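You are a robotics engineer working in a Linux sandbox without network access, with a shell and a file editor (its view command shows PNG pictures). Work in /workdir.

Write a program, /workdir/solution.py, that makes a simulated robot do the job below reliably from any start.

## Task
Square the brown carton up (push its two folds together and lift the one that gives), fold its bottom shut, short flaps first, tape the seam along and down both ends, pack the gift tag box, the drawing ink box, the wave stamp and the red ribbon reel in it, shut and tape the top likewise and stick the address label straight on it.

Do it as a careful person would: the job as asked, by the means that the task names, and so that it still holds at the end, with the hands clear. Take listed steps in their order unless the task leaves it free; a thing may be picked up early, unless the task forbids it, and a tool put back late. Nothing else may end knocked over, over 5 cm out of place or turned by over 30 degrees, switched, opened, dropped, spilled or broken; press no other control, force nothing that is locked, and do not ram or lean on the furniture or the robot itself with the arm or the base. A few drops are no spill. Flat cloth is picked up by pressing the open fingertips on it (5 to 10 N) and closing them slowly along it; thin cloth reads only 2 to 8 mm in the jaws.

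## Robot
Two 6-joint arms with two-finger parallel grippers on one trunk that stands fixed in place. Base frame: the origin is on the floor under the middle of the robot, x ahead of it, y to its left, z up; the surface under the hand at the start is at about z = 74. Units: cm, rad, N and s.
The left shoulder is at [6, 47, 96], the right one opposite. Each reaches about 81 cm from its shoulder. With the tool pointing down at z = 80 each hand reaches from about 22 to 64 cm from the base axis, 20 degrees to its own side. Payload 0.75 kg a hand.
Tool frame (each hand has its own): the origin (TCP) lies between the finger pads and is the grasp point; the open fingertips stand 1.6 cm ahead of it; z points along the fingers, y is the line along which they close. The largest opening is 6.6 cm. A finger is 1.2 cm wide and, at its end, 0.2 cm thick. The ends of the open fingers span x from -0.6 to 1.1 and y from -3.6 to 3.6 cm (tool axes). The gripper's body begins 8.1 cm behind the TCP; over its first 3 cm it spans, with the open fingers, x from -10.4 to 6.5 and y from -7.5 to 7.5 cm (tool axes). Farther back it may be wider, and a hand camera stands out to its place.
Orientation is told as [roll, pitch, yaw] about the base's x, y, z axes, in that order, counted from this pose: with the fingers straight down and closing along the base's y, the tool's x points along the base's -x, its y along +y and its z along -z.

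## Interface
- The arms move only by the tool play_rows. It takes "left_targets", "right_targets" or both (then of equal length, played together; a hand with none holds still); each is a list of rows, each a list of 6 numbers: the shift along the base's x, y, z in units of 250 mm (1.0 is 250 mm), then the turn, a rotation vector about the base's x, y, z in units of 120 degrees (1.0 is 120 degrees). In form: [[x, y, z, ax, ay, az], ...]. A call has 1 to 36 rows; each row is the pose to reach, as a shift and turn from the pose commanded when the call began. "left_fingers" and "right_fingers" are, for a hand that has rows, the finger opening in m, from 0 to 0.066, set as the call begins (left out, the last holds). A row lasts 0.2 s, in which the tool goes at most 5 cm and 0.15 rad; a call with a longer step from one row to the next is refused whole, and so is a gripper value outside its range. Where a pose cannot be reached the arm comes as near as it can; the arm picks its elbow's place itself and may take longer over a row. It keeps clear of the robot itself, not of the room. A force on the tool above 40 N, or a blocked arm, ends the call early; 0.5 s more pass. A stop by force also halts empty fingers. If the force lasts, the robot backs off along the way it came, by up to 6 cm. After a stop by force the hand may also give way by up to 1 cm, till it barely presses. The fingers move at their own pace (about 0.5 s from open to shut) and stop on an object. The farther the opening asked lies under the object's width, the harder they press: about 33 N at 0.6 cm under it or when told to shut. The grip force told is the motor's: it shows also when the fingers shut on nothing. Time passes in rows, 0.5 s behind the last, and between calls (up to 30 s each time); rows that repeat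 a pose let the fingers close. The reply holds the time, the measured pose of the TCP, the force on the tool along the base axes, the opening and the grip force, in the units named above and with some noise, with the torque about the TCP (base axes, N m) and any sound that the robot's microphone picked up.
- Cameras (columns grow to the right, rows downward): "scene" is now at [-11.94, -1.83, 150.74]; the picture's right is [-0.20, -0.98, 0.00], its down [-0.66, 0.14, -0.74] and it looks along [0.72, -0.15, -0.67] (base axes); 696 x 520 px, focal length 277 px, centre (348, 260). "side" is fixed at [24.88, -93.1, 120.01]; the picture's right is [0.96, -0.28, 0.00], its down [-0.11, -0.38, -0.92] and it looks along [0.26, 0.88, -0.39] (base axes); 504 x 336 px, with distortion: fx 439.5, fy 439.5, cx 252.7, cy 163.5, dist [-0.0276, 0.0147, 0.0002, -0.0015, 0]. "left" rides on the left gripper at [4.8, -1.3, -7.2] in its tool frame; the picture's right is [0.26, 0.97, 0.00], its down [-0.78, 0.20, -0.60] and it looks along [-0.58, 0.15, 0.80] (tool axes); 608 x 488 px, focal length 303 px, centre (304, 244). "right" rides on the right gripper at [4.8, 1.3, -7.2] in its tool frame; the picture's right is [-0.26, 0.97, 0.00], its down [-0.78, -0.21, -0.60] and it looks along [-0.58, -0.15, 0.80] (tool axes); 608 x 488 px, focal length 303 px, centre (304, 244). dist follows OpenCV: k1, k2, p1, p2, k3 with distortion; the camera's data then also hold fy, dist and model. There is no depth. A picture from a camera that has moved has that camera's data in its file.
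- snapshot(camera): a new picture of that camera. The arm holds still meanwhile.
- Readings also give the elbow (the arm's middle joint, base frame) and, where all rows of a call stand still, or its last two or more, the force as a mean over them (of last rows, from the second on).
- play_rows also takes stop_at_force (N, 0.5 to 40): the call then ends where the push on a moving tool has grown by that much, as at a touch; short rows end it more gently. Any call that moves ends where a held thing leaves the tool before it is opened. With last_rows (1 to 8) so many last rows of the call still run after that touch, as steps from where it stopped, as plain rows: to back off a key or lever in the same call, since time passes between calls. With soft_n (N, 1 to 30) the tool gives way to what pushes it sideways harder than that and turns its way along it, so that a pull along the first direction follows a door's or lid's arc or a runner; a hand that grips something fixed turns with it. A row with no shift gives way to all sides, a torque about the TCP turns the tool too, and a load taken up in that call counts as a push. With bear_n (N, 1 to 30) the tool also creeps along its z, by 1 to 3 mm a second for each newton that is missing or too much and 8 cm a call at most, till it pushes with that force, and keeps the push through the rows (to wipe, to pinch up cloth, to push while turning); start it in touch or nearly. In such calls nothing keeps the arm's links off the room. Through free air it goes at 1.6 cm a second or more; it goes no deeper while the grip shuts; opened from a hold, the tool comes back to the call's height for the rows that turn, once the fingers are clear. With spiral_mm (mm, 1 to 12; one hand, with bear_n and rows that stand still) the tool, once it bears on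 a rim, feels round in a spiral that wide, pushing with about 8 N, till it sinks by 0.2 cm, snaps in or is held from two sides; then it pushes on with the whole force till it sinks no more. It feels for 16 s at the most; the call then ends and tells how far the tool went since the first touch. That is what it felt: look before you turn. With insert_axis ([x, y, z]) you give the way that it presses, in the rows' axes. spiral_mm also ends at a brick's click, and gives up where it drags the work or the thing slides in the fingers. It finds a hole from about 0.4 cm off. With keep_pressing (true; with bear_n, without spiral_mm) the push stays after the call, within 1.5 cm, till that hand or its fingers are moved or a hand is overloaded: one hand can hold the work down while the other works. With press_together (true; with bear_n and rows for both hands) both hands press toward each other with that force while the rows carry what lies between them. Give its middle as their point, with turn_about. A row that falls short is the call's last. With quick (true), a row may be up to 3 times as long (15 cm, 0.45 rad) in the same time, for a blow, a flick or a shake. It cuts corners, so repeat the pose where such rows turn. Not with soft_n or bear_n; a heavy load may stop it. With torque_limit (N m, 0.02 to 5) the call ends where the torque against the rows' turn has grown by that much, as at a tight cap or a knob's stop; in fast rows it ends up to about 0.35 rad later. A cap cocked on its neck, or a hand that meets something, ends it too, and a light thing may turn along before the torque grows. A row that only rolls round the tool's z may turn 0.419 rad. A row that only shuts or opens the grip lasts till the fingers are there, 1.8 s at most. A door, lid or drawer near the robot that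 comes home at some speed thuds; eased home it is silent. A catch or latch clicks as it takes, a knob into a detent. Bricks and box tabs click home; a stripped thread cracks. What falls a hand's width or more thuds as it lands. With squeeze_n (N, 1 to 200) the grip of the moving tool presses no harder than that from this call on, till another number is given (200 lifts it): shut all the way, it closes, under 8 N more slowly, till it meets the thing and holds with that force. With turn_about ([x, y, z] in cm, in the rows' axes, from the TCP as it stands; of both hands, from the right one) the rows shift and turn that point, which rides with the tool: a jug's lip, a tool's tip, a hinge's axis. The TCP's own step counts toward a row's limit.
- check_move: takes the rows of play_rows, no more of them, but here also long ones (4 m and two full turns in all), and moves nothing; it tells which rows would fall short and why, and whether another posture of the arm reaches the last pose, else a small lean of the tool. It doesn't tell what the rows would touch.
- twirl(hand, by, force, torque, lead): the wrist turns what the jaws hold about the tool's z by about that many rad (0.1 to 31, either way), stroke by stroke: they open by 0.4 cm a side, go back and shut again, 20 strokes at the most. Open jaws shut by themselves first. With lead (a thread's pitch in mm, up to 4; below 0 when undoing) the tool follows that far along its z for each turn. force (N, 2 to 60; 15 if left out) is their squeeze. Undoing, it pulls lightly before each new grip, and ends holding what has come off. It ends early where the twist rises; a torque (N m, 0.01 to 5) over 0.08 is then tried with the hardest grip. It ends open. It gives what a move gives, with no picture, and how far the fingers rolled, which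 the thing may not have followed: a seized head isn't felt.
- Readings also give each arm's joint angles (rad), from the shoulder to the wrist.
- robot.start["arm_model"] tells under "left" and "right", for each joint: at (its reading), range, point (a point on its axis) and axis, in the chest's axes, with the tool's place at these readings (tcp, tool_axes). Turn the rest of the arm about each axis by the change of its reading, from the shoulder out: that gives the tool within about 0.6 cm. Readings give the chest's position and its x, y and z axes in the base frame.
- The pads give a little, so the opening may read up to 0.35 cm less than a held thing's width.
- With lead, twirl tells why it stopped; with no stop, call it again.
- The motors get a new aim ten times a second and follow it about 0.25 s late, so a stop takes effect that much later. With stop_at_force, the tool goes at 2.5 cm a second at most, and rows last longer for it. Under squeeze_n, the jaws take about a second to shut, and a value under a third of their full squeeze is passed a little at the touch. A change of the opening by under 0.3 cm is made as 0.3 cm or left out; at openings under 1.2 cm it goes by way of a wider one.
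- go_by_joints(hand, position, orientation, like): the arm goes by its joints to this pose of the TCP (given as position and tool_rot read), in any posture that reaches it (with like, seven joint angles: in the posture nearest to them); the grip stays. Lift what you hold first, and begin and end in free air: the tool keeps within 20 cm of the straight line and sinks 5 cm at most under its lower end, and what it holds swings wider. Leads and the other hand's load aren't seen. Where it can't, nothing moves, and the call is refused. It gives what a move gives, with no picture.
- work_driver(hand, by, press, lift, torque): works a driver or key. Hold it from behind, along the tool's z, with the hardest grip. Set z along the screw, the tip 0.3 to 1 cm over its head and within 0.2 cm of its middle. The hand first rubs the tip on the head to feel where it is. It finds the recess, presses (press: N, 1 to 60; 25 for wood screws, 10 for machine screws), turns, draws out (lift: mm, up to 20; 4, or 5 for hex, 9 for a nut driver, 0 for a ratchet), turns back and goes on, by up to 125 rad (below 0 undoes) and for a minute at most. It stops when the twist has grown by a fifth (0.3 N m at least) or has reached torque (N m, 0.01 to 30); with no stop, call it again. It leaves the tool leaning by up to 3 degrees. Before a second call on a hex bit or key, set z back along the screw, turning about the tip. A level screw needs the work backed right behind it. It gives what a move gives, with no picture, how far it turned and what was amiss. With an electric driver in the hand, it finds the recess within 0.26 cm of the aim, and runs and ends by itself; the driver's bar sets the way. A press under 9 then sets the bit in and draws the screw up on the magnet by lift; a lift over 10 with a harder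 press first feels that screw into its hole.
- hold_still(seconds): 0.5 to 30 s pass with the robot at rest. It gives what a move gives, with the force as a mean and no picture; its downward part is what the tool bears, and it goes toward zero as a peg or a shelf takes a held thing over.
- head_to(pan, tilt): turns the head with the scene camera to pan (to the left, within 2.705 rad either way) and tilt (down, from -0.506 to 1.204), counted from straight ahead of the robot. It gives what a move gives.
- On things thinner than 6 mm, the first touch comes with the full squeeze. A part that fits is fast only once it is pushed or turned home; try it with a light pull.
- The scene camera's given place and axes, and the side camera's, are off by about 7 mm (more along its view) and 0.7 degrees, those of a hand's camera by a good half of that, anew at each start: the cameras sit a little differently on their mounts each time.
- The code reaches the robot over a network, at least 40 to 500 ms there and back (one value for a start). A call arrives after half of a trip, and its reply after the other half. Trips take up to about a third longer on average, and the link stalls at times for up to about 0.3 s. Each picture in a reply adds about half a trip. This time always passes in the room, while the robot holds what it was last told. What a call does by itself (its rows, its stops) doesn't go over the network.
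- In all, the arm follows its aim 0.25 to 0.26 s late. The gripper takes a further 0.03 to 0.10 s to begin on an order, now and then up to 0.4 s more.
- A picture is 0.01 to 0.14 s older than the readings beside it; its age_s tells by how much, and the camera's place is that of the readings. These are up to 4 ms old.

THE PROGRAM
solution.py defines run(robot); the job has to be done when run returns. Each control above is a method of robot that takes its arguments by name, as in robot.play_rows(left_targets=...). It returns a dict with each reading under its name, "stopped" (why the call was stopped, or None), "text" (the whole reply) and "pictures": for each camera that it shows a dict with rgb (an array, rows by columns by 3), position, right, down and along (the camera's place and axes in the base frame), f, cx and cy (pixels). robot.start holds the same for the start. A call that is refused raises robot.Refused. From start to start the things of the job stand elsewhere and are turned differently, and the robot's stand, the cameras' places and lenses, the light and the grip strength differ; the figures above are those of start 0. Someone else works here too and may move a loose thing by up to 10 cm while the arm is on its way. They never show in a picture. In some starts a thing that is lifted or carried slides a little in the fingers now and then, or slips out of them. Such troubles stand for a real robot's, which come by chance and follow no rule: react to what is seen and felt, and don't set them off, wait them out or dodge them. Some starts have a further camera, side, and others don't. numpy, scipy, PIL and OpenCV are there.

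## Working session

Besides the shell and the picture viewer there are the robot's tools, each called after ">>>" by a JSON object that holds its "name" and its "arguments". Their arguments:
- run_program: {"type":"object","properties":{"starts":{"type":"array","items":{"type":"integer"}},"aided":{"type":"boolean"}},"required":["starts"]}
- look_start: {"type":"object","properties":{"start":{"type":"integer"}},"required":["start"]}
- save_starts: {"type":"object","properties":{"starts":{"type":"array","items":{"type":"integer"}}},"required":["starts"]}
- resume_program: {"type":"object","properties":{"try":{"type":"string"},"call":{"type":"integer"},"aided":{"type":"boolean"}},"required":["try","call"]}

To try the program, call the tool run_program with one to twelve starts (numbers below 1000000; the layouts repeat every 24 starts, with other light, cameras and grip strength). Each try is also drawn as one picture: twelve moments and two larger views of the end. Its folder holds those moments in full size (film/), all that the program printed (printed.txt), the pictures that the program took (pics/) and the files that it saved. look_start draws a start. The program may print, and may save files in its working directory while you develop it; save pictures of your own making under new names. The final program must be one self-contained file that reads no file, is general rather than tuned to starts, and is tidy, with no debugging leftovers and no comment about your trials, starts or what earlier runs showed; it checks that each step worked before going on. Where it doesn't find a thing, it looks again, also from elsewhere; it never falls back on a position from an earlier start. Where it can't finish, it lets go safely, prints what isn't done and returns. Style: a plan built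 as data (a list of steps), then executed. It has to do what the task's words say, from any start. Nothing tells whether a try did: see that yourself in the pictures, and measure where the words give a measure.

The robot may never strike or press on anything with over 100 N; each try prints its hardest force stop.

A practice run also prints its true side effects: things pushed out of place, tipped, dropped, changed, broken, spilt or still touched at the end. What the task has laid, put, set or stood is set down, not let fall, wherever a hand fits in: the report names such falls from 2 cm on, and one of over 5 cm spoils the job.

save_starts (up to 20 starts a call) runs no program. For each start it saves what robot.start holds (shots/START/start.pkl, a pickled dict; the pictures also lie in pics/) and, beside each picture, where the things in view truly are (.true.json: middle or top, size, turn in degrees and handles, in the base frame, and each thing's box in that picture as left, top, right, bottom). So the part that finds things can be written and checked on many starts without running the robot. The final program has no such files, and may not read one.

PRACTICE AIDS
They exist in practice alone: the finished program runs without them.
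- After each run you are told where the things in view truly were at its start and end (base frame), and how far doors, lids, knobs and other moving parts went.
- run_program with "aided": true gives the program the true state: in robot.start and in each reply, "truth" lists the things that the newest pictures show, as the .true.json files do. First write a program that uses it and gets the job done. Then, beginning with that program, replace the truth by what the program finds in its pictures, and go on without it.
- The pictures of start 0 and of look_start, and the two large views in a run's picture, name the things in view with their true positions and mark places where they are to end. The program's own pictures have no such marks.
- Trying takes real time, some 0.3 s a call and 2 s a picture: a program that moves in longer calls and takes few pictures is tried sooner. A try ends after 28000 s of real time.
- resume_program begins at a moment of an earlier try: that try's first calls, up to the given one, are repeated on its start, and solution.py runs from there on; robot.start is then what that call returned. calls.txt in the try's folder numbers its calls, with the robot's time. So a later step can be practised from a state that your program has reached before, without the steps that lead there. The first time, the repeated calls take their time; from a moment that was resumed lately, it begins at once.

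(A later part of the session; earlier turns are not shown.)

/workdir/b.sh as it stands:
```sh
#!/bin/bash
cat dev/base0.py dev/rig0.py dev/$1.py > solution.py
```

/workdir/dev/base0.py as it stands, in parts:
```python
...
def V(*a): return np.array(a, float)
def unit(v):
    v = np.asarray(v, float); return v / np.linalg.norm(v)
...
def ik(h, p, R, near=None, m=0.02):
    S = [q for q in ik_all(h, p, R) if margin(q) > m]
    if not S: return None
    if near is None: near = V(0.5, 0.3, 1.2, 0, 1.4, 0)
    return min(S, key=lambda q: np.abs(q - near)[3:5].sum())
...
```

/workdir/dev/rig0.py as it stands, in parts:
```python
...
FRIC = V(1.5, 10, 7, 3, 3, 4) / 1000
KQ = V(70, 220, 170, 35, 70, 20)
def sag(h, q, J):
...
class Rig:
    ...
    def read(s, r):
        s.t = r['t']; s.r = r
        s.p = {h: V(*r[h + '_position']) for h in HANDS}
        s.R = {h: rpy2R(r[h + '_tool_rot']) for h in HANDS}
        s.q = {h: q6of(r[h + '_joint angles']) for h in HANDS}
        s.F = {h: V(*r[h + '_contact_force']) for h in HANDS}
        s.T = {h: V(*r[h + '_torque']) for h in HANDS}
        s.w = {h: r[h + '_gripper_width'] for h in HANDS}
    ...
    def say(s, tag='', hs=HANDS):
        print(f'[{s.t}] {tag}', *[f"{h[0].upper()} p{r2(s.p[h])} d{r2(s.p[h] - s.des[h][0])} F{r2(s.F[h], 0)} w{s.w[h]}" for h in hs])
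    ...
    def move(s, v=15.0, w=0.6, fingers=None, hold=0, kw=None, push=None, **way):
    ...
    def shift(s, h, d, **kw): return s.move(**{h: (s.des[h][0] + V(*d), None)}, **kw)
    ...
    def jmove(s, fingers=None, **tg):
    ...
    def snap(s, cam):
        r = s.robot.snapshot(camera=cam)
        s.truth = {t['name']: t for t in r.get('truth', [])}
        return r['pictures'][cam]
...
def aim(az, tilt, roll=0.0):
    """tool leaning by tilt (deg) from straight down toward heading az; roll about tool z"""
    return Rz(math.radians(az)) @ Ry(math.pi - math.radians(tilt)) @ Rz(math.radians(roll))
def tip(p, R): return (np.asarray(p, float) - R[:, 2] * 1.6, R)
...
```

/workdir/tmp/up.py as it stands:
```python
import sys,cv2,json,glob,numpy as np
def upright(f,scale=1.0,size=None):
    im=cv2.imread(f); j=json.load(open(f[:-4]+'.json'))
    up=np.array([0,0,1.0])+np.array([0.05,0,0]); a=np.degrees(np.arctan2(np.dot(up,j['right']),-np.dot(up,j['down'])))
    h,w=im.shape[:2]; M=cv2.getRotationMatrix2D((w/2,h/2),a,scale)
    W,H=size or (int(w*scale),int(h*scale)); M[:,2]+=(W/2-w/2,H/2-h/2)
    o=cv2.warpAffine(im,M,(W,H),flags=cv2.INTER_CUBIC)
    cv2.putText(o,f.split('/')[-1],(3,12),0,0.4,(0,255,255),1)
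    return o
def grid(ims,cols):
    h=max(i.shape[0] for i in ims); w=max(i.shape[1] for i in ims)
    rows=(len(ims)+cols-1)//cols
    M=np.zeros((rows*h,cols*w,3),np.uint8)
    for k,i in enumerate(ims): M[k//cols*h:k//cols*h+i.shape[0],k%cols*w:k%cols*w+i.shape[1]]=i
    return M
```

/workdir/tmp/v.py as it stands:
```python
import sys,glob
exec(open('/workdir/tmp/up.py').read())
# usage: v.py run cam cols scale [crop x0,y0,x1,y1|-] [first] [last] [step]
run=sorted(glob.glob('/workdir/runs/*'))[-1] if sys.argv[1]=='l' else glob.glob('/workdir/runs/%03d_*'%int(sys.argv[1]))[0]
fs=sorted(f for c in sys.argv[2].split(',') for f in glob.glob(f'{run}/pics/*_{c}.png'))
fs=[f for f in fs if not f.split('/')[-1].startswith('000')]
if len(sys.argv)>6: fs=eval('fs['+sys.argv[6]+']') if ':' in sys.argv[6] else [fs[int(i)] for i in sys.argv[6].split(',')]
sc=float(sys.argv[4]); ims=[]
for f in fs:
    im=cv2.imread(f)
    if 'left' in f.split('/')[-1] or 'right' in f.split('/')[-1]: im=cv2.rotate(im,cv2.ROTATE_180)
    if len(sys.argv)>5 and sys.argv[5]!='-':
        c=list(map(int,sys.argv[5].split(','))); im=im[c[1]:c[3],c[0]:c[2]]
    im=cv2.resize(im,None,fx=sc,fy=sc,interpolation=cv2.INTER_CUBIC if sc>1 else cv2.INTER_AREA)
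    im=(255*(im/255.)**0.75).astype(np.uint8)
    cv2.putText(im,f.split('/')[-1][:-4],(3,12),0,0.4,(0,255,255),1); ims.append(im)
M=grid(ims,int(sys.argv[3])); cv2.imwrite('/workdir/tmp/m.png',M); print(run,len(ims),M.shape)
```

>>> {"name": "run_program", "arguments": {"starts": [3], "aided": true}}

```text
start 3: the program ran to its end; ended at 37 s after 29 calls; force stops 0; side effects: none; picture: runs/010_start3/film.png
truly, at the start (base frame, cm): brown carton middle [44.0, -13.2, 74.2], turned -66.0 degrees; gift tag box middle [34.9, 10.6, 75.5], turned -77.0 degrees; brown carton inside top [39.9, -15.0, 81.3], turned -66.0 degrees; drawing ink box middle [36.0, 21.9, 76.7], turned 27.0 degrees; wave stamp middle [53.1, 9.3, 75.3], turned -143.0 degrees; red ribbon reel middle [55.3, 19.8, 75.2], turned -104.0 degrees; address label middle [64.1, 14.3, 81.5], turned -85.0 degrees; brown carton left bottom flap middle [35.2, -13.8, 74.8], turned to 0.0 degrees (shut 90.0, open 0.0); brown carton left wall middle [42.8, -10.5, 74.8], turned to 2.0 degrees (shut 90.0, open 0.0); brown carton front bottom flap middle [36.1, -16.7, 74.2], turned to 0.0 degrees (shut 90.0, open 0.0); brown carton left top flap middle [50.3, -7.1, 74.8], turned to 0.0 degrees (shut 90.0, open 0.0); brown carton front top flap middle [51.9, -9.7, 74.2], turned to 0.0 degrees (shut 90.0, open 0.0); brown carton back bottom flap middle [41.7, -29.5, 75.1], turned to 0.0 degrees (shut 90.0, open 0.0); brown carton back wall middle [49.6, -26.0, 75.1], turned to 178.0 degrees (shut 90.0, open 0.0); brown carton back top flap middle [57.5, -22.6, 75.1], turned to 0.0 degrees (shut 90.0, open 0.0); blue tape gun middle [54.5, -46.7, 76.9], turned 22.0 degrees
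truly, at the end (base frame, cm): brown carton middle [44.0, -13.2, 74.2], turned -66.0 degrees; gift tag box middle [34.9, 10.6, 75.5], turned -77.0 degrees; brown carton inside top [39.9, -15.0, 81.3], turned -66.0 degrees; drawing ink box middle [36.0, 21.9, 76.7], turned 27.0 degrees; wave stamp middle [53.1, 9.3, 75.3], turned -143.0 degrees; red ribbon reel middle [55.3, 19.8, 75.2], turned -104.0 degrees; address label middle [64.1, 14.3, 81.5], turned -85.0 degrees; blue tape gun middle [51.3, -63.8, 76.9], turned 22.0 degrees; brown carton right bottom flap middle [43.3, -32.1, 74.4], turned to -0.0 degrees (shut 90.0, open 0.0); brown carton back bottom flap middle [41.7, -29.5, 75.1], turned to 0.0 degrees (shut 90.0, open 0.0); brown carton right wall middle [50.8, -28.8, 74.4], turned to 2.0 degrees (shut 90.0, open 0.0); brown carton back wall middle [49.6, -26.0, 75.1], turned to 178.0 degrees (shut 90.0, open 0.0); brown carton right top flap middle [58.4, -25.5, 74.4], turned to -0.0 degrees (shut 90.0, open 0.0); brown carton back top flap middle [57.5, -22.6, 75.1], turned to 0.0 degrees (shut 90.0, open 0.0); brown carton left top flap middle [50.3, -7.1, 74.8], turned to 0.0 degrees (shut 90.0, open 0.0); brown carton left wall middle [42.8, -10.5, 74.8], turned to 2.0 degrees (shut 90.0, open 0.0)
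truly, parts that move: brown carton left bottom flap turns from 90 (shut) to 0 (open) degrees: 0 at the start, 0 to 0 on the way, 0 at the end; brown carton left wall turns from 90 (shut) to 0 (open) degrees: 2 at the start, 2 to 2 on the way, 2 at the end; brown carton front bottom flap turns from 90 (shut) to 0 (open) degrees: 0 at the start, 0 to 0 on the way, 0 at the end; brown carton left top flap turns from 90 (shut) to 0 (open) degrees: 0 at the start, 0 to 0 on the way, 0 at the end; brown carton front top flap turns from 90 (shut) to 0 (open) degrees: 0 at the start, 0 to 0 on the way, 0 at the end; brown carton back bottom flap turns from 90 (shut) to 0 (open) degrees: 0 at the start, 0 to 0 on the way, 0 at the end; brown carton back wall turns from 90 (shut) to 0 (open) degrees: 178 at the start, 178 to 178 on the way, 178 at the end; brown carton back top flap turns from 90 (shut) to 0 (open) degrees: 0 at the start, 0 to 0 on the way, 0 at the end
[5.3] above L p[40.0, 10.1, 99.9] d[-0.0, 0.1, -0.1] F[0.0, -0.0, 1.0] w6.6 R p[46.3, -51.8, 84.6] d[-0.2, 0.1, -0.3] F[6.0, -0.0, -3.0] w6.6
[7.9] at L p[39.9, 10.1, 99.9] d[-0.1, 0.1, -0.1] F[1.0, -0.0, 2.0] w6.6 R p[49.5, -50.7, 76.8] d[-0.0, 0.0, -0.1] F[2.0, -1.0, 2.0] w6.6
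[9.7] grip L p[39.9, 10.1, 99.9] d[-0.1, 0.1, -0.1] F[1.0, -1.0, 2.0] w6.6 R p[49.5, -50.7, 76.7] d[-0.0, -0.0, -0.2] F[1.0, 1.0, 5.0] w2.18
[12.5] lift L p[40.0, 10.1, 99.8] d[-0.0, 0.1, -0.2] F[0.0, 0.0, 1.0] w6.6 R p[49.2, -50.8, 84.0] d[-0.3, -0.1, -0.9] F[1.0, -0.0, -7.0] w2.16
      blue tape gun [54.1, -46.8, 81.7] y23.0 t20 brown carton [44.0, -13.2, 74.2] y-66.0 t0 bbf=0 btf=0 bw=178 ftf=0 ltf=0 lw=2 rbf=-0 rw=2
[15.1] moved L p[40.0, 10.1, 99.8] d[-0.0, 0.1, -0.2] F[-0.0, -0.0, 1.0] w6.6 R p[46.4, -67.8, 84.9] d[-0.1, -0.1, -0.0] F[-4.0, 3.0, -2.0] w2.16
      blue tape gun [51.3, -63.7, 82.3] y23.0 t23 brown carton [44.0, -13.2, 74.2] y-66.0 t0 bbf=0 fbf=0 ftf=0 lbf=0 ltf=0 lw=2 rbf=-0
[20.4] down L p[39.9, 10.1, 99.7] d[-0.1, 0.1, -0.3] F[0.0, -0.0, 0.0] w6.6 R p[46.3, -67.7, 88.6] d[-0.2, -0.0, -0.3] F[0.0, 0.0, -3.0] w6.58
      blue tape gun [51.3, -63.8, 76.9] y22.0 t0 brown carton [44.0, -13.2, 74.2] y-66.0 t0 bbf=0 fbf=0 ftf=0 lbf=0 ltf=0 lw=2 rbf=-0
[23.7] near L p[39.9, 10.1, 99.7] d[-0.1, 0.1, -0.3] F[-0.0, 1.0, -0.0] w6.6 R p[44.9, -47.9, 76.0] d[-0.1, 0.1, 0.0] F[0.0, -0.0, 2.0] w0.0
[25.3] (0, 0, -5) R p[44.7, -47.9, 75.5] d[-0.3, 0.1, -0.3] F[1.0, -0.0, 9.0] w0.0
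[26.9] (0, 0, -10) R p[44.7, -47.9, 75.5] d[-0.3, 0.1, -0.3] F[-0.0, 0.0, 14.0] w0.0
[28.4] (0, 0, -20) R p[44.7, -47.9, 75.5] d[-0.3, 0.1, -0.3] F[4.0, -0.0, 24.0] w0.0
[30.0] (0, 8, -20) R p[44.7, -47.9, 75.5] d[-0.3, 0.1, -0.3] F[5.0, -10.0, 27.0] w0.0
[31.6] (0, -8, -20) R p[44.7, -48.0, 75.5] d[-0.3, 0.0, -0.3] F[4.0, 10.0, 25.0] w0.0
[33.1] (8, 0, -20) R p[44.7, -48.0, 75.5] d[-0.3, 0.0, -0.3] F[-11.0, -0.0, 27.0] w0.0
[34.7] (-8, 0, -20) R p[44.7, -48.0, 75.5] d[-0.3, 0.0, -0.3] F[16.0, 0.0, 27.0] w0.0
[36.3] (0, 0, 0) R p[44.7, -47.9, 75.6] d[-0.3, 0.1, -0.2] F[-4.0, 1.0, 1.0] w0.0
```

```bash
cd /workdir && python3 tmp/v.py l right,side 3 0.9 - 0:3; wc -l runs/010*/calls.txt
```

```text
/workdir/runs/010_start3 3 (439, 1641, 3)
29 runs/010_start3/calls.txt
```

View /workdir/tmp/m.png

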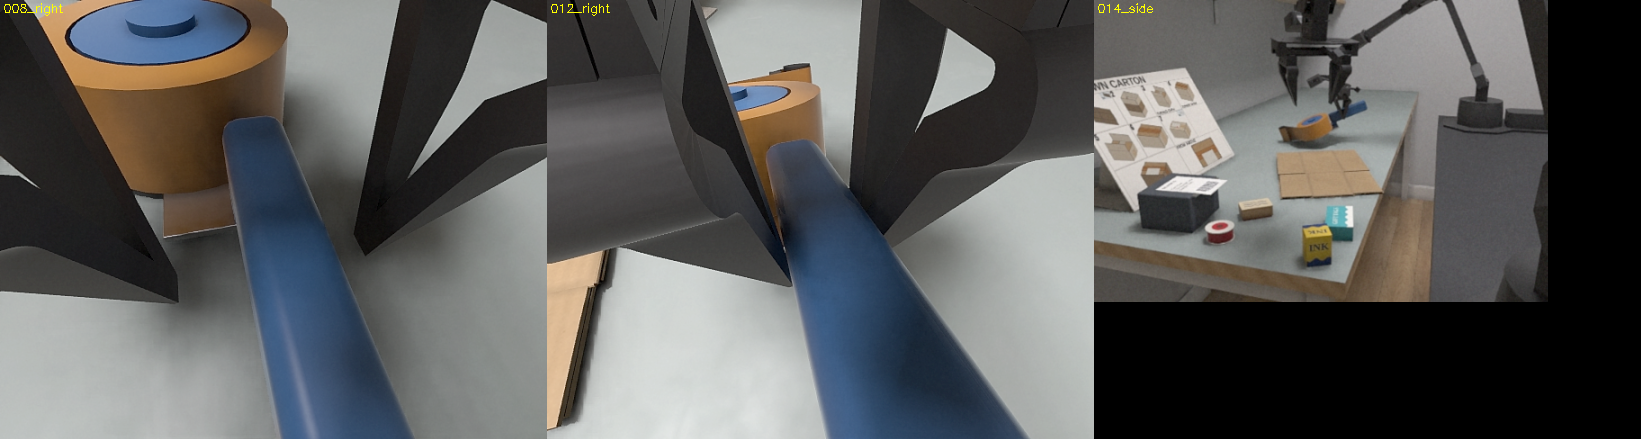

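```bash
cd /workdir && sed -i 's/KQ = V(70, 220, 170, 35, 70, 20)/KQ = V(86, 270, 225, 35, 75, 20)/' dev/rig0.py && cat > dev/e1.py <<'E'
def run(robot):
    g=Rig(robot)
    def ang():
        g.snap('scene'); t=g.truth
        return [t[k]['now'] for k in ('brown carton left wall',) if k in t], [t[k].get('tilt') for k in ('brown carton',) if k in t]
    def where():
        g.snap('scene'); t=g.truth['brown carton back wall']; u=unit(V(*t['centre'])*V(1,1,0)-V(*t['pivot'])*V(1,1,0))
        C=V(*t['pivot']); return C,C+34*u,u
    for tl,tr,zr in ((25,28,74.95),(25,5,74.2),(25,22,74.2),(10,5,74.2)):
        C,A,u=where(); az=math.degrees(math.atan2(u[1],u[0]))
        RL=aim(az+180,tl,90); RR=aim(az,tr,-90)
        pl=A+u*1.0; pl[2]=74.3; pr=C-u*1.5; pr[2]=zr
        pl=tip(pl,RL)[0]; pr=tip(pr,RR)[0]
        g.jmove(left=(pl+V(0,0,6),RL),right=(pr+V(0,0,6),RR),fingers={'left':0,'right':0})
        g.move(left=(pl,None),right=(pr,None),v=5,hold=2); g.say('low')
        pr=pr+u*2.5
        g.move(right=(pr,None),v=3,push={'left':V(0,0,-3)})
        g.move(right=(pr,None),hold=4,push={'left':V(0,0,-3)-u*4,'right':u*5}); g.say(str(ang())); g.snap('left'); g.snap('right')
        pr[:2]=g.p['right'][:2]
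        for f in (12,22):
            g.move(left=(pl,None),right=(pr,None),hold=5,push={'left':V(0,0,-3)-u*f,'right':u*f}); g.say(str(ang()))
        for k in (1,2):
            g.shift('right',(0,0,.8),v=2); a=ang(); g.say(str(a))
            if a[0][0]>4: return
        g.move(left=(pl+u,None),right=(pr-u*2+V(0,0,1),None),v=3,push={'left':V(0,0,0),'right':V(0,0,0)})
        g.move(left=(pl+V(0,0,8),None),right=(pr+V(0,0,8),None))
E
./b.sh e1
```

```text
(no output)
```

>>> {"name": "resume_program", "arguments": {"try": "010_start3", "call": 29, "aided": true}}

```text
start 3: the program crashed; ended at 87 s after 55 calls; force stops 0; side effects: none; picture: runs/011_start3/film.png
truly, at the start (base frame, cm): brown carton middle [44.0, -13.2, 74.2], turned -66.0 degrees; gift tag box middle [34.9, 10.6, 75.5], turned -77.0 degrees; brown carton inside top [39.9, -15.0, 81.3], turned -66.0 degrees; drawing ink box middle [36.0, 21.9, 76.7], turned 27.0 degrees; wave stamp middle [53.1, 9.3, 75.3], turned -143.0 degrees; red ribbon reel middle [55.3, 19.8, 75.2], turned -104.0 degrees; address label middle [64.1, 14.3, 81.5], turned -85.0 degrees; brown carton left bottom flap middle [35.2, -13.8, 74.8], turned to 0.0 degrees (shut 90.0, open 0.0); brown carton left wall middle [42.8, -10.5, 74.8], turned to 2.0 degrees (shut 90.0, open 0.0); brown carton front bottom flap middle [36.1, -16.7, 74.2], turned to 0.0 degrees (shut 90.0, open 0.0); brown carton left top flap middle [50.3, -7.1, 74.8], turned to 0.0 degrees (shut 90.0, open 0.0); brown carton front top flap middle [51.9, -9.7, 74.2], turned to 0.0 degrees (shut 90.0, open 0.0); brown carton back bottom flap middle [41.7, -29.5, 75.1], turned to 0.0 degrees (shut 90.0, open 0.0); brown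 carton back wall middle [49.6, -26.0, 75.1], turned to 178.0 degrees (shut 90.0, open 0.0); brown carton back top flap middle [57.5, -22.6, 75.1], turned to 0.0 degrees (shut 90.0, open 0.0); blue tape gun middle [54.5, -46.7, 76.9], turned 22.0 degrees
truly, at the end (base frame, cm): brown carton middle [37.3, -0.2, 74.2], turned -65.0 degrees; gift tag box middle [32.6, 13.9, 75.5], turned -64.0 degrees; brown carton inside top [33.3, -2.1, 81.3], turned -65.0 degrees; drawing ink box middle [36.0, 21.9, 76.7], turned 27.0 degrees; wave stamp middle [53.1, 9.3, 75.3], turned -143.0 degrees; red ribbon reel middle [55.3, 19.8, 75.2], turned -104.0 degrees; address label middle [64.1, 14.3, 81.5], turned -85.0 degrees; brown carton left wall middle [36.1, 2.5, 74.8], turned to 2.0 degrees (shut 90.0, open 0.0); brown carton right wall middle [44.6, -15.7, 74.4], turned to 2.0 degrees (shut 90.0, open 0.0); brown carton left bottom flap middle [28.6, -1.0, 74.8], turned to 0.0 degrees (shut 90.0, open 0.0); brown carton left top flap middle [43.5, 6.0, 74.8], turned to 0.0 degrees (shut 90.0, open 0.0); brown carton back wall middle [43.3, -12.9, 75.1], turned to 178.0 degrees (shut 90.0, open 0.0); brown carton right top flap middle [52.0, -12.1, 74.4], turned to -0.1 degrees (shut 90.0, open 0.0); brown carton front bottom flap middle [29.5, -3.9, 74.2], turned to 0.0 degrees (shut 90.0, open 0.0); brown carton front top flap middle [45.2, 3.4, 74.2], turned to 0.1 degrees (shut 90.0, open 0.0); brown carton back top flap middle [51.1, -9.2, 75.0], turned to 0.1 degrees (shut 90.0, open 0.0)
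truly, parts that move: brown carton left bottom flap turns from 90 (shut) to 0 (open) degrees: 0 at the start, 0 to 0 on the way, 0 at the end; brown carton left wall turns from 90 (shut) to 0 (open) degrees: 2 at the start, 2 to 2.1 on the way, 2 at the end; brown carton front bottom flap turns from 90 (shut) to 0 (open) degrees: 0 at the start, 0 to 0 on the way, 0 at the end; brown carton left top flap turns from 90 (shut) to 0 (open) degrees: 0 at the start, 0 to 0 on the way, 0 at the end; brown carton front top flap turns from 90 (shut) to 0 (open) degrees: 0 at the start, 0 to 0.1 on the way, 0.1 at the end; brown carton back bottom flap turns from 90 (shut) to 0 (open) degrees: 0 at the start, 0 to 0 on the way, 0 at the end; brown carton back wall turns from 90 (shut) to 0 (open) degrees: 178 at the start, 178 to 178 on the way, 178 at the end; brown carton back top flap turns from 90 (shut) to 0 (open) degrees: 0 at the start, 0 to 0.1 on the way, 0.1 at the end
.0, 1.0] w0.0 R p[53.2, -35.2, 78.2] d[0.1, 0.1, 0.4] F[7.0, -0.0, -4.0] w0.0
[59.9] low L p[39.3, -2.1, 77.1] d[0.2, -0.5, 1.3] F[-1.0, 1.0, 2.0] w0.0 R p[54.2, -35.6, 76.7] d[0.2, 0.2, 0.9] F[-1.0, 0.0, 2.0] w0.0
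[63.0] ([2.0], [1]) L p[39.3, -2.1, 77.0] d[0.2, -0.5, 1.3] F[-0.0, 2.0, 2.0] w0.0 R p[52.5, -31.9, 76.2] d[-0.4, 1.6, 0.4] F[6.0, 1.0, -2.0] w0.0
[65.0] ([2.0], [1]) L p[39.2, -3.1, 77.7] d[0.2, -1.6, 2.0] F[-3.0, 5.0, 2.0] w0.0 R p[51.2, -28.1, 76.2] d[-1.4, 3.8, 0.4] F[1.0, 1.0, -2.0] w0.0
[66.8] ([2.0], [0]) L p[39.0, -4.4, 78.5] d[-0.0, -2.8, 2.7] F[-2.0, 3.0, 1.0] w0.0 R p[49.8, -25.0, 76.4] d[-2.8, 6.9, 0.6] F[0.0, -1.0, -1.0] w0.0
[67.9] ([2.0], [0]) L p[39.1, -4.4, 78.5] d[-0.0, -2.8, 2.7] F[-2.0, 3.0, 1.0] w0.0 R p[49.4, -24.9, 76.8] d[-3.1, 6.9, 0.2] F[1.0, 1.0, -4.0] w0.0
[68.9] ([2.0], [0]) L p[39.1, -4.4, 78.5] d[-0.0, -2.8, 2.7] F[-2.0, 4.0, 1.0] w0.0 R p[49.5, -24.7, 77.8] d[-3.1, 7.1, 0.4] F[3.0, 2.0, -3.0] w0.0
[74.9] low L p[34.0, 6.4, 78.2] d[0.5, -1.1, 2.4] F[-3.0, 0.0, 14.0] w0.0 R p[50.1, -26.4, 76.8] d[0.3, 0.2, 1.1] F[2.0, 0.0, 2.0] w0.0
[78.1] ([2.0], [0]) L p[33.9, 6.7, 77.5] d[0.4, -0.8, 1.7] F[-0.0, -0.0, 6.0] w0.0 R p[48.5, -23.4, 76.4] d[-0.2, 1.0, 0.7] F[1.0, -2.0, 0.0] w0.0
[80.0] ([2.0], [0]) L p[34.1, 6.5, 77.6] d[0.6, -1.0, 1.9] F[-5.0, 8.0, 12.0] w0.0 R p[48.5, -23.2, 76.4] d[0.0, 0.2, 0.7] F[2.0, -11.0, 0.0] w0.0
[81.9] ([2.1], [1]) L p[35.1, 5.1, 79.3] d[1.6, -2.4, 3.5] F[-4.0, 11.0, 18.0] w0.0 R p[48.0, -22.0, 76.7] d[-0.5, 1.4, 1.0] F[5.0, -15.0, 1.0] w0.0
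[82.9] ([2.1], [1]) L p[35.1, 5.2, 79.3] d[1.6, -2.3, 3.5] F[-5.0, 12.0, 20.0] w0.0 R p[47.9, -22.0, 77.0] d[-0.6, 1.4, 0.5] F[9.0, -14.0, -3.0] w0.0
[84.0] ([2.1], [3]) L p[35.1, 5.2, 79.3] d[1.6, -2.3, 3.5] F[-6.0, 12.0, 20.0] w0.0 R p[47.9, -21.9, 77.9] d[-0.6, 1.5, 0.6] F[8.0, -14.0, -4.0] w0.0
Traceback (most recent call last):
  File "solution.py", line 233, in run
    g.jmove(left=(pl+V(0,0,6),RL),right=(pr+V(0,0,6),RR),fingers={'left':0,'right':0})
    ~~~~~~~^^^^^^^^^^^^^^^^^^^^^^^^^^^^^^^^^^^^^^^^^^^^^^^^^^^^^^^^^^^^^^^^^^^^^^^^^^^
  File "solution.py", line 186, in jmove
    if q1 is None: raise RuntimeError(f'no ik {h} {p}')
                   ^^^^^^^^^^^^^^^^^^^^^^^^^^^^^^^^^^^^
RuntimeError: no ik right [ 48.19 -23.49  81.79]
```

```bash
cd /workdir; head -9 runs/011_start3/printed.txt | cut -c1-170; python3 - <<'E'
exec(open('/workdir/dev/base0.py').read())
np.set_printoptions(precision=2,suppress=True,linewidth=170)
L=pickle.load(open('runs/011_start3/states.pkl','rb'))
for e in L[:4]:
    for h in ('left','right'):
        print(e['t'],h,e['q'][h],ik(h,*e['cmd'][h],near=e['q'][h],m=-.2),e['p'][h]-e['cmd'][h][0], e['des'][h][0]-e['cmd'][h][0])
L=pickle.load(open('runs/010_start3/states.pkl','rb'));print(L[-1]['t'])
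E
```

```text
resumed from /workdir/runs/010_start3/states.pkl 37.4
[44.5] low L p[39.4, -2.4, 75.9] d[-0.0, 0.0, 0.1] F[0.0, 1.0, 2.0] w0.0 R p[54.7, -37.3, 76.7] d[0.2, -0.0, 0.3] F[-1.0, -0.0, 1.0] w0.0
[47.6] ([2.0], [0]) L p[39.4, -2.4, 75.8] d[-0.0, 0.1, 0.0] F[-2.0, 4.0, 3.0] w0.0 R p[53.2, -35.0, 76.1] d[-0.3, -0.1, -0.3] F[7.0, -4.0, -4.0] w0.0
[49.6] ([2.0], [0]) L p[39.5, -2.5, 75.8] d[0.1, 0.0, -0.0] F[-5.0, 13.0, 7.0] w0.0 R p[53.0, -35.2, 76.2] d[-0.2, -0.2, -0.2] F[9.0, -12.0, -3.0] w0.0
  stopped: stopped in row 6 (right hand): the arm was blocked; the commanded pose is now the measured
[51.4] ([2.0], [1]) L p[39.5, -2.4, 75.8] d[0.0, 0.0, 0.0] F[-2.0, 2.0, 2.0] w0.0 R p[53.1, -35.4, 76.2] d[0.0, 0.0, 0.0] F[-2.0, 0.0, 1.0] w0.0
[52.6] ([2.0], [2]) L p[39.5, -2.4, 75.8] d[0.0, 0.0, 0.0] F[-1.0, 2.0, 0.0] w0.0 R p[53.2, -35.3, 77.3] d[0.1, 0.1, 0.3] F[5.0, -1.0, -4.0] w0.0
[53.7] ([2.0], [4]) L p[39.5, -2.4, 75.8] d[-0.0, 0.0, 0.0] F[-1.0, 2.0, 1.0] w0.0 R p[53.2, -35.2, 78.2] d[0.1, 0.1, 0.4] F[7.0, -0.0, -4.0] w0.0
[59.9] low L p[39.3, -2.1, 77.1] d[0.2, -0.5, 1.3] F[-1.0, 1.0, 2.0] w0.0 R p[54.2, -35.6, 76.7] d[0.2, 0.2, 0.9] F[-1.0, 0.0, 2.0] w0.0
42.4 left [ 0.94  0.74  1.31  0.15  0.66 -1.88] [ 0.95  0.74  1.31  0.15  0.66 -1.88] [-0.07  0.48 -0.55] [-0.03  0.26 -0.68]
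42.4 right [0.02 0.77 1.25 0.46 1.34 2.59] [0.02 0.77 1.24 0.47 1.34 2.6 ] [-0.39 -0.19 -0.57] [-0.42 -0.22 -0.82]
44.5 left [ 0.95  0.86  1.31  0.18  0.55 -1.92] [ 0.95  0.85  1.31  0.18  0.54 -1.92] [-0.11  0.38 -0.58] [-0.1   0.34 -0.73]
44.5 right [0.02 0.88 1.25 0.48 1.23 2.54] [0.02 0.88 1.25 0.49 1.23 2.53] [-0.3  -0.2  -0.36] [-0.47 -0.2  -0.66]
46.1 left [ 0.95  0.86  1.31  0.18  0.55 -1.92] [ 0.95  0.85  1.31  0.18  0.54 -1.92] [-0.13  0.39 -0.61] [-0.1   0.34 -0.73]
46.1 right [0.06 0.87 1.31 0.5  1.2  2.56] [0.07 0.83 1.32 0.5  1.19 2.56] [-0.68 -0.38 -1.91] [-0.51 -0.22 -1.41]
47.6 left [ 0.95  0.86  1.31  0.18  0.55 -1.92] [ 0.95  0.85  1.31  0.18  0.54 -1.92] [-0.12  0.47 -0.69] [-0.1   0.34 -0.73]
47.6 right [0.06 0.86 1.32 0.51 1.19 2.56] [0.1  0.83 1.32 0.52 1.2  2.56] [-0.23 -1.96 -1.75] [ 0.02 -1.89 -1.47]
37.4
```

```bash
cd /workdir && cat >> dev/rig0.py <<'E'
def creep(g, h, z):
    """come down from above until the read height is z"""
    for i in range(8):
        e = g.p[h][2] - z
        if e < 0.04: return
        g.shift(h, (0, 0, -max(0.06, e * 0.8)), v=2)
E
cat > dev/e1.py <<'E'
def run(robot):
    g=Rig(robot)
    def ang():
        g.snap('scene'); t=g.truth
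        return [t[k]['now'] for k in ('brown carton left wall',) if k in t], [t[k].get('tilt') for k in ('brown carton',) if k in t]
    def where():
        g.snap('scene'); t=g.truth['brown carton back wall']; u=unit(V(*t['centre'])*V(1,1,0)-V(*t['pivot'])*V(1,1,0))
        C=V(*t['pivot']); return C,C+34*u,u
    C,A,u=where(); az=math.degrees(math.atan2(u[1],u[0]))
    RL=aim(az+180,33,90); RR=aim(az,33,-90)
    Z=V(0,0,1)
    pl=tip(A+u*1.0,RL)[0]; pr=tip(C-u*1.5,RR)[0]; pl[2]=pr[2]=77
    g.jmove(left=(pl+6*Z,RL),right=(pr+6*Z,RR),fingers={'left':0,'right':0})
    g.move(left=(pl,None),right=(pr,None),v=5)
    g.move(left=(pl-1.4*Z,None),right=(pr-1.4*Z,None),v=2,push={'left':-3*Z,'right':-3*Z},hold=3); g.say('table')
    zl,zr=g.p['left'][2],g.p['right'][2]; pl[2]=zl; pr[2]=zr
    for dl,dr in ((0,1.05),(0,.9),(.25,1.05),(.25,.9),(.25,.75)):
        g.move(left=(pl+Z,None),right=(pr+2*Z,None),v=4,push={'left':0*Z,'right':0*Z})
        g.move(left=(pl+Z*(dl+.2),None),right=(pr+Z*(dr+.3),None),v=3)
        creep(g,'left',zl+dl); creep(g,'right',zr+dr)
        g.move(right=(g.des['right'][0]+u*1.5,None),left=(g.des['left'][0]-u*.8,None),v=3); g.say('in')
        g.move(left=g.des['left'],right=g.des['right'],hold=4,push={'left':-u*2,'right':u*2}); 
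        g.move(left=g.des['left'],right=g.des['right'],hold=8,push={'left':-u*14,'right':u*14}); a=ang(); g.say(f'{dl} {dr} {a}'); g.snap('left'); g.snap('right')
        g.shift('right',(0,0,1),v=2); a=ang(); print(a)
        if a[0][0]>4: return
        g.shift('right',(0,0,-1),v=2,push={'left':0*Z,'right':0*Z})
        C,A,u=where(); pl=tip(A+u*.8,RL)[0]; pr=tip(C-u*1.5,RR)[0]; pl[2]=zl; pr[2]=zr
E
./b.sh e1
```

```text
(no output)
```

>>> {"name": "resume_program", "arguments": {"try": "010_start3", "call": 29, "aided": true}}

```text
start 3: the program ran to its end; ended at 115 s after 86 calls; force stops 0; side effects: carton is still touched; carton right is still touched; picture: runs/012_start3/film.png
truly, at the start (base frame, cm): brown carton middle [44.0, -13.2, 74.2], turned -66.0 degrees; gift tag box middle [34.9, 10.6, 75.5], turned -77.0 degrees; brown carton inside top [39.9, -15.0, 81.3], turned -66.0 degrees; drawing ink box middle [36.0, 21.9, 76.7], turned 27.0 degrees; wave stamp middle [53.1, 9.3, 75.3], turned -143.0 degrees; red ribbon reel middle [55.3, 19.8, 75.2], turned -104.0 degrees; address label middle [64.1, 14.3, 81.5], turned -85.0 degrees; brown carton left bottom flap middle [35.2, -13.8, 74.8], turned to 0.0 degrees (shut 90.0, open 0.0); brown carton left wall middle [42.8, -10.5, 74.8], turned to 2.0 degrees (shut 90.0, open 0.0); brown carton front bottom flap middle [36.1, -16.7, 74.2], turned to 0.0 degrees (shut 90.0, open 0.0); brown carton left top flap middle [50.3, -7.1, 74.8], turned to 0.0 degrees (shut 90.0, open 0.0); brown carton front top flap middle [51.9, -9.7, 74.2], turned to 0.0 degrees (shut 90.0, open 0.0); brown carton back bottom flap middle [41.7, -29.5, 75.1], turned to 0.0 degrees (shut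 90.0, open 0.0); brown carton back wall middle [49.6, -26.0, 75.1], turned to 178.0 degrees (shut 90.0, open 0.0); brown carton back top flap middle [57.5, -22.6, 75.1], turned to 0.0 degrees (shut 90.0, open 0.0); blue tape gun middle [54.5, -46.7, 76.9], turned 22.0 degrees
truly, at the end (base frame, cm): brown carton middle [46.7, -17.0, 74.8], turned -65.0 degrees; gift tag box middle [34.9, 10.6, 75.5], turned -77.0 degrees; brown carton inside top [42.7, -19.0, 82.0], turned -65.0 degrees; drawing ink box middle [36.0, 21.9, 76.7], turned 27.0 degrees; wave stamp middle [53.1, 9.3, 75.3], turned -143.0 degrees; red ribbon reel middle [55.3, 19.8, 75.2], turned -104.0 degrees; address label middle [64.1, 14.3, 81.5], turned -85.0 degrees; brown carton left wall middle [45.4, -14.3, 75.4], turned to 2.0 degrees (shut 90.0, open 0.0); brown carton right wall middle [54.0, -32.4, 75.0], turned to 2.0 degrees (shut 90.0, open 0.0); brown carton back wall middle [52.7, -29.7, 75.6], turned to 178.0 degrees (shut 90.0, open 0.0); brown carton left bottom flap middle [38.0, -17.8, 75.5], turned to 0.0 degrees (shut 90.0, open 0.0); brown carton left top flap middle [52.9, -10.8, 75.4], turned to 0.0 degrees (shut 90.0, open 0.0); brown carton back bottom flap middle [44.9, -33.4, 75.6], turned to 0.1 degrees (shut 90.0, open 0.0); brown carton front bottom flap middle [38.9, -20.7, 74.8], turned to 0.1 degrees (shut 90.0, open 0.0); brown carton front top flap middle [54.5, -13.3, 74.8], turned to 0.2 degrees (shut 90.0, open 0.0); brown carton back top flap middle [60.5, -26.0, 75.6], turned to 0.1 degrees (shut 90.0, open 0.0)
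truly, parts that move: brown carton left bottom flap turns from 90 (shut) to 0 (open) degrees: 0 at the start, 0 to 0 on the way, 0 at the end; brown carton left wall turns from 90 (shut) to 0 (open) degrees: 2 at the start, 2 to 2 on the way, 2 at the end; brown carton front bottom flap turns from 90 (shut) to 0 (open) degrees: 0 at the start, 0 to 0.1 on the way, 0.1 at the end; brown carton left top flap turns from 90 (shut) to 0 (open) degrees: 0 at the start, 0 to 0 on the way, 0 at the end; brown carton front top flap turns from 90 (shut) to 0 (open) degrees: 0 at the start, 0 to 0.3 on the way, 0.2 at the end; brown carton back bottom flap turns from 90 (shut) to 0 (open) degrees: 0 at the start, 0 to 0.1 on the way, 0.1 at the end; brown carton back wall turns from 90 (shut) to 0 (open) degrees: 178 at the start, 178 to 178 on the way, 178 at the end; brown carton back top flap turns from 90 (shut) to 0 (open) degrees: 0 at the start, 0 to 0.1 on the way, 0.1 at the end
resumed from /workdir/runs/010_start3/states.pkl 37.4
[46.0] table L p[39.1, -2.0, 75.7] d[-0.2, 0.3, 0.1] F[-6.0, 8.0, 11.0] w0.0 R p[54.5, -37.4, 75.7] d[0.0, 0.0, 0.1] F[-1.0, -0.0, 4.0] w0.0
[52.3] in L p[39.7, -3.0, 75.7] d[0.1, 0.1, 0.3] F[-4.0, 4.0, 2.0] w0.0 R p[53.6, -36.2, 75.8] d[-0.4, -0.3, -0.6] F[7.0, -1.0, -4.0] w0.0
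[56.2] 0 1.05 ([2.0], [0]) L p[40.0, -3.1, 75.7] d[0.4, -0.0, 0.3] F[-9.0, 18.0, 2.0] w0.0 R p[53.7, -36.2, 76.0] d[-0.2, -0.2, -0.4] F[10.0, -14.0, -2.0] w0.0
([2.0], [2])
[65.1] in L p[39.6, -4.2, 75.7] d[0.1, 0.0, 0.6] F[-7.0, 10.0, 8.0] w0.0 R p[54.2, -37.0, 75.7] d[-0.2, -0.4, -0.7] F[8.0, -0.0, -3.0] w0.0
[69.0] 0 0.9 ([2.0], [1]) L p[40.1, -4.4, 75.7] d[0.6, -0.1, 0.6] F[-8.0, 18.0, 4.0] w0.0 R p[54.2, -37.4, 76.2] d[-0.3, -0.7, -0.2] F[7.0, -15.0, -2.0] w0.0
([2.0], [3])
[80.3] in L p[40.1, -5.2, 75.8] d[-0.0, -0.0, 0.3] F[-5.0, 6.0, 2.0] w0.0 R p[54.8, -38.0, 75.9] d[-0.2, -0.4, -0.6] F[9.0, -1.0, -4.0] w0.0
[84.3] 0.25 1.05 ([2.0], [0]) L p[40.6, -5.2, 75.8] d[0.5, -0.0, 0.3] F[-8.0, 18.0, 2.0] w0.0 R p[54.8, -38.1, 76.2] d[-0.3, -0.5, -0.3] F[8.0, -14.0, 0.0] w0.0
([2.0], [2])
[94.3] in L p[40.9, -5.8, 75.8] d[-0.0, 0.1, 0.2] F[-5.0, 6.0, 2.0] w0.0 R p[55.6, -38.6, 75.8] d[-0.2, -0.3, -0.5] F[9.0, -2.0, -5.0] w0.0
[98.2] 0.25 0.9 ([2.0], [0]) L p[41.5, -5.7, 75.9] d[0.6, 0.1, 0.3] F[-7.0, 18.0, 1.0] w0.0 R p[55.5, -38.8, 76.0] d[-0.3, -0.5, -0.2] F[8.0, -14.0, -2.0] w0.0
([2.0], [2])
[107.9] in L p[40.9, -6.9, 75.7] d[0.0, -0.0, 0.2] F[-4.0, 7.0, 2.0] w0.0 R p[56.5, -39.3, 75.8] d[-0.2, -0.4, -0.4] F[8.0, -1.0, -3.0] w0.0
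[112.0] 0.25 0.75 ([2.0], [0]) L p[41.9, -6.6, 75.9] d[1.0, 0.3, 0.3] F[-9.0, 19.0, 1.0] w0.0 R p[56.4, -39.3, 76.0] d[-0.3, -0.4, -0.2] F[12.0, -14.0, -4.0] w0.0
([2.0], [2])
```

```bash
cd /workdir; ls . dev tmp runs; cat dev/base0.py
```

```text
.:
b.sh
dev
pics
runs
shots
solution.py
start0
tmp

dev:
base0.py
e1.py
rig0.py

runs:
003_start9
004_start9
005_start9
006_start9
007_start16
008_start3
009_start11
009_start9
010_start3
011_start3
012_start3

tmp:
camfit.py
m.png
m2.png
mont.py
summ.py
t.py
up.py
v.py
import math, time, os, sys, pickle
import numpy as np
import cv2
from scipy.spatial.transform import Rotation as Rot, Slerp

R0 = np.diag([-1.0, 1.0, -1.0])
def V(*a): return np.array(a, float)
def unit(v):
    v = np.asarray(v, float); return v / np.linalg.norm(v)
def rpy2R(r): return Rot.from_euler('xyz', r).as_matrix() @ R0
def R2rpy(R): return Rot.from_matrix(R @ R0).as_euler('xyz')
def rv(v): return Rot.from_rotvec(v).as_matrix()
def logR(R): return Rot.from_matrix(R).as_rotvec()
def frame(z, y=None, x=None):
    z = unit(z)
    if y is not None:
        y = unit(np.asarray(y, float) - z * np.dot(y, z)); x = np.cross(y, z)
    else:
        x = unit(np.asarray(x, float) - z * np.dot(x, z)); y = np.cross(z, x)
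    return np.column_stack([x, y, z])
CAM = {'left': (V(4.8,-1.3,-7.2), np.column_stack([unit([0.26,0.97,0]), unit([-0.78,0.2,-0.6]), unit([-0.58,0.15,0.8])])),
       'right': (V(4.8,1.3,-7.2), np.column_stack([unit([-0.26,0.97,0]), unit([-0.78,-0.21,-0.6]), unit([-0.58,-0.15,0.8])]))}
def look_pose(h, eye, target, down):
    c, C = CAM[h]
    C = Rot.from_matrix(C).as_matrix()
    W = frame(np.asarray(target,float) - eye, y=down)
    R = W @ C.T
    return np.asarray(eye,float) - R @ c, R

def Rz(a):
    c, s = math.cos(a), math.sin(a); return np.array([[c, -s, 0], [s, c, 0], [0, 0, 1.0]])
def Ry(a):
    c, s = math.cos(a), math.sin(a); return np.array([[c, 0, s], [0, 1.0, 0], [-s, 0, c]])
def Rx(a):
    c, s = math.cos(a), math.sin(a); return np.array([[1.0, 0, 0], [0, c, -s], [0, s, c]])
def wrap(a): return (a + math.pi) % (2 * math.pi) - math.pi
SH = {'left': V(6, 47, 96), 'right': V(6, -47, 96)}
SG = {'left': -1.0, 'right': 1.0}
L1, L2, L3, A1 = 30.594, 30.0, 20.0, 0.1974
QLO = V(-3.054, -1.815, 0.035, -3.054, -1.832, -3.054)
QHI = V(3.054, 1.2217, 3.106, 3.054, 2.199, 3.054)
def fk(h, q, full=False):
    s = SG[h]
    B = Rz(s * q[0])
    e = SH[h] + B @ V(math.sin(q[1] + A1), 0, math.cos(q[1] + A1)) * L1
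    F = B @ Ry(q[1] + q[2])
    w = e + F[:, 2] * L2
    R = F @ Rz(s * q[3]) @ Ry(q[4]) @ Rz(s * q[5])
    p = w + R[:, 2] * L3
    return (p, R, e, w) if full else (p, R)
def ik_all(h, p, R):
    s = SG[h]
    d = p - R[:, 2] * L3 - SH[h]
    r = math.hypot(d[0], d[1]); D = math.hypot(r, d[2])
    if D > L1 + L2 - 1e-3 or D < 5: return []
    yaw = math.atan2(d[1], d[0])
    a = math.acos((L1 * L1 + D * D - L2 * L2) / (2 * L1 * D))
    b = math.acos((L2 * L2 + D * D - L1 * L1) / (2 * L2 * D))
    t = math.atan2(r, d[2])
    q2 = t - a - A1; q3 = t + b - q2
    M = (Rz(yaw) @ Ry(q2 + q3)).T @ R
    q5 = math.acos(max(-1, min(1, M[2, 2])))
    q4 = math.atan2(M[1, 2], M[0, 2]); q6 = math.atan2(M[2, 1], -M[2, 0])
    return [V(s * yaw, q2, q3, s * q4, q5, s * q6), V(s * yaw, q2, q3, s * wrap(q4 + math.pi), -q5, s * wrap(q6 + math.pi))]
def margin(q): return float(min((q - QLO).min(), (QHI - q).min()))
def ik(h, p, R, near=None, m=0.02):
    S = [q for q in ik_all(h, p, R) if margin(q) > m]
    if not S: return None
    if near is None: near = V(0.5, 0.3, 1.2, 0, 1.4, 0)
    return min(S, key=lambda q: np.abs(q - near)[3:5].sum())
def q6of(a): return V(*[a[i] for i in (0, 1, 3, 4, 5, 6)])
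def q7of(q): return [float(v) for v in (q[0], q[1], 0, q[2], q[3], q[4], q[5])]
def jac(h, q):
    s = SG[h]; p, R, e, w = fk(h, q, True)
    B = Rz(s * q[0]); F = B @ Ry(q[1] + q[2]); G = F @ Rz(s * q[3])
    ax = [(V(0, 0, s), SH[h]), (B[:, 1], SH[h]), (B[:, 1], e), (s * F[:, 2], w), (G[:, 1], w), (s * R[:, 2], w)]
    return np.array([[*np.cross(a, p - o), *a] for a, o in ax]).T
```

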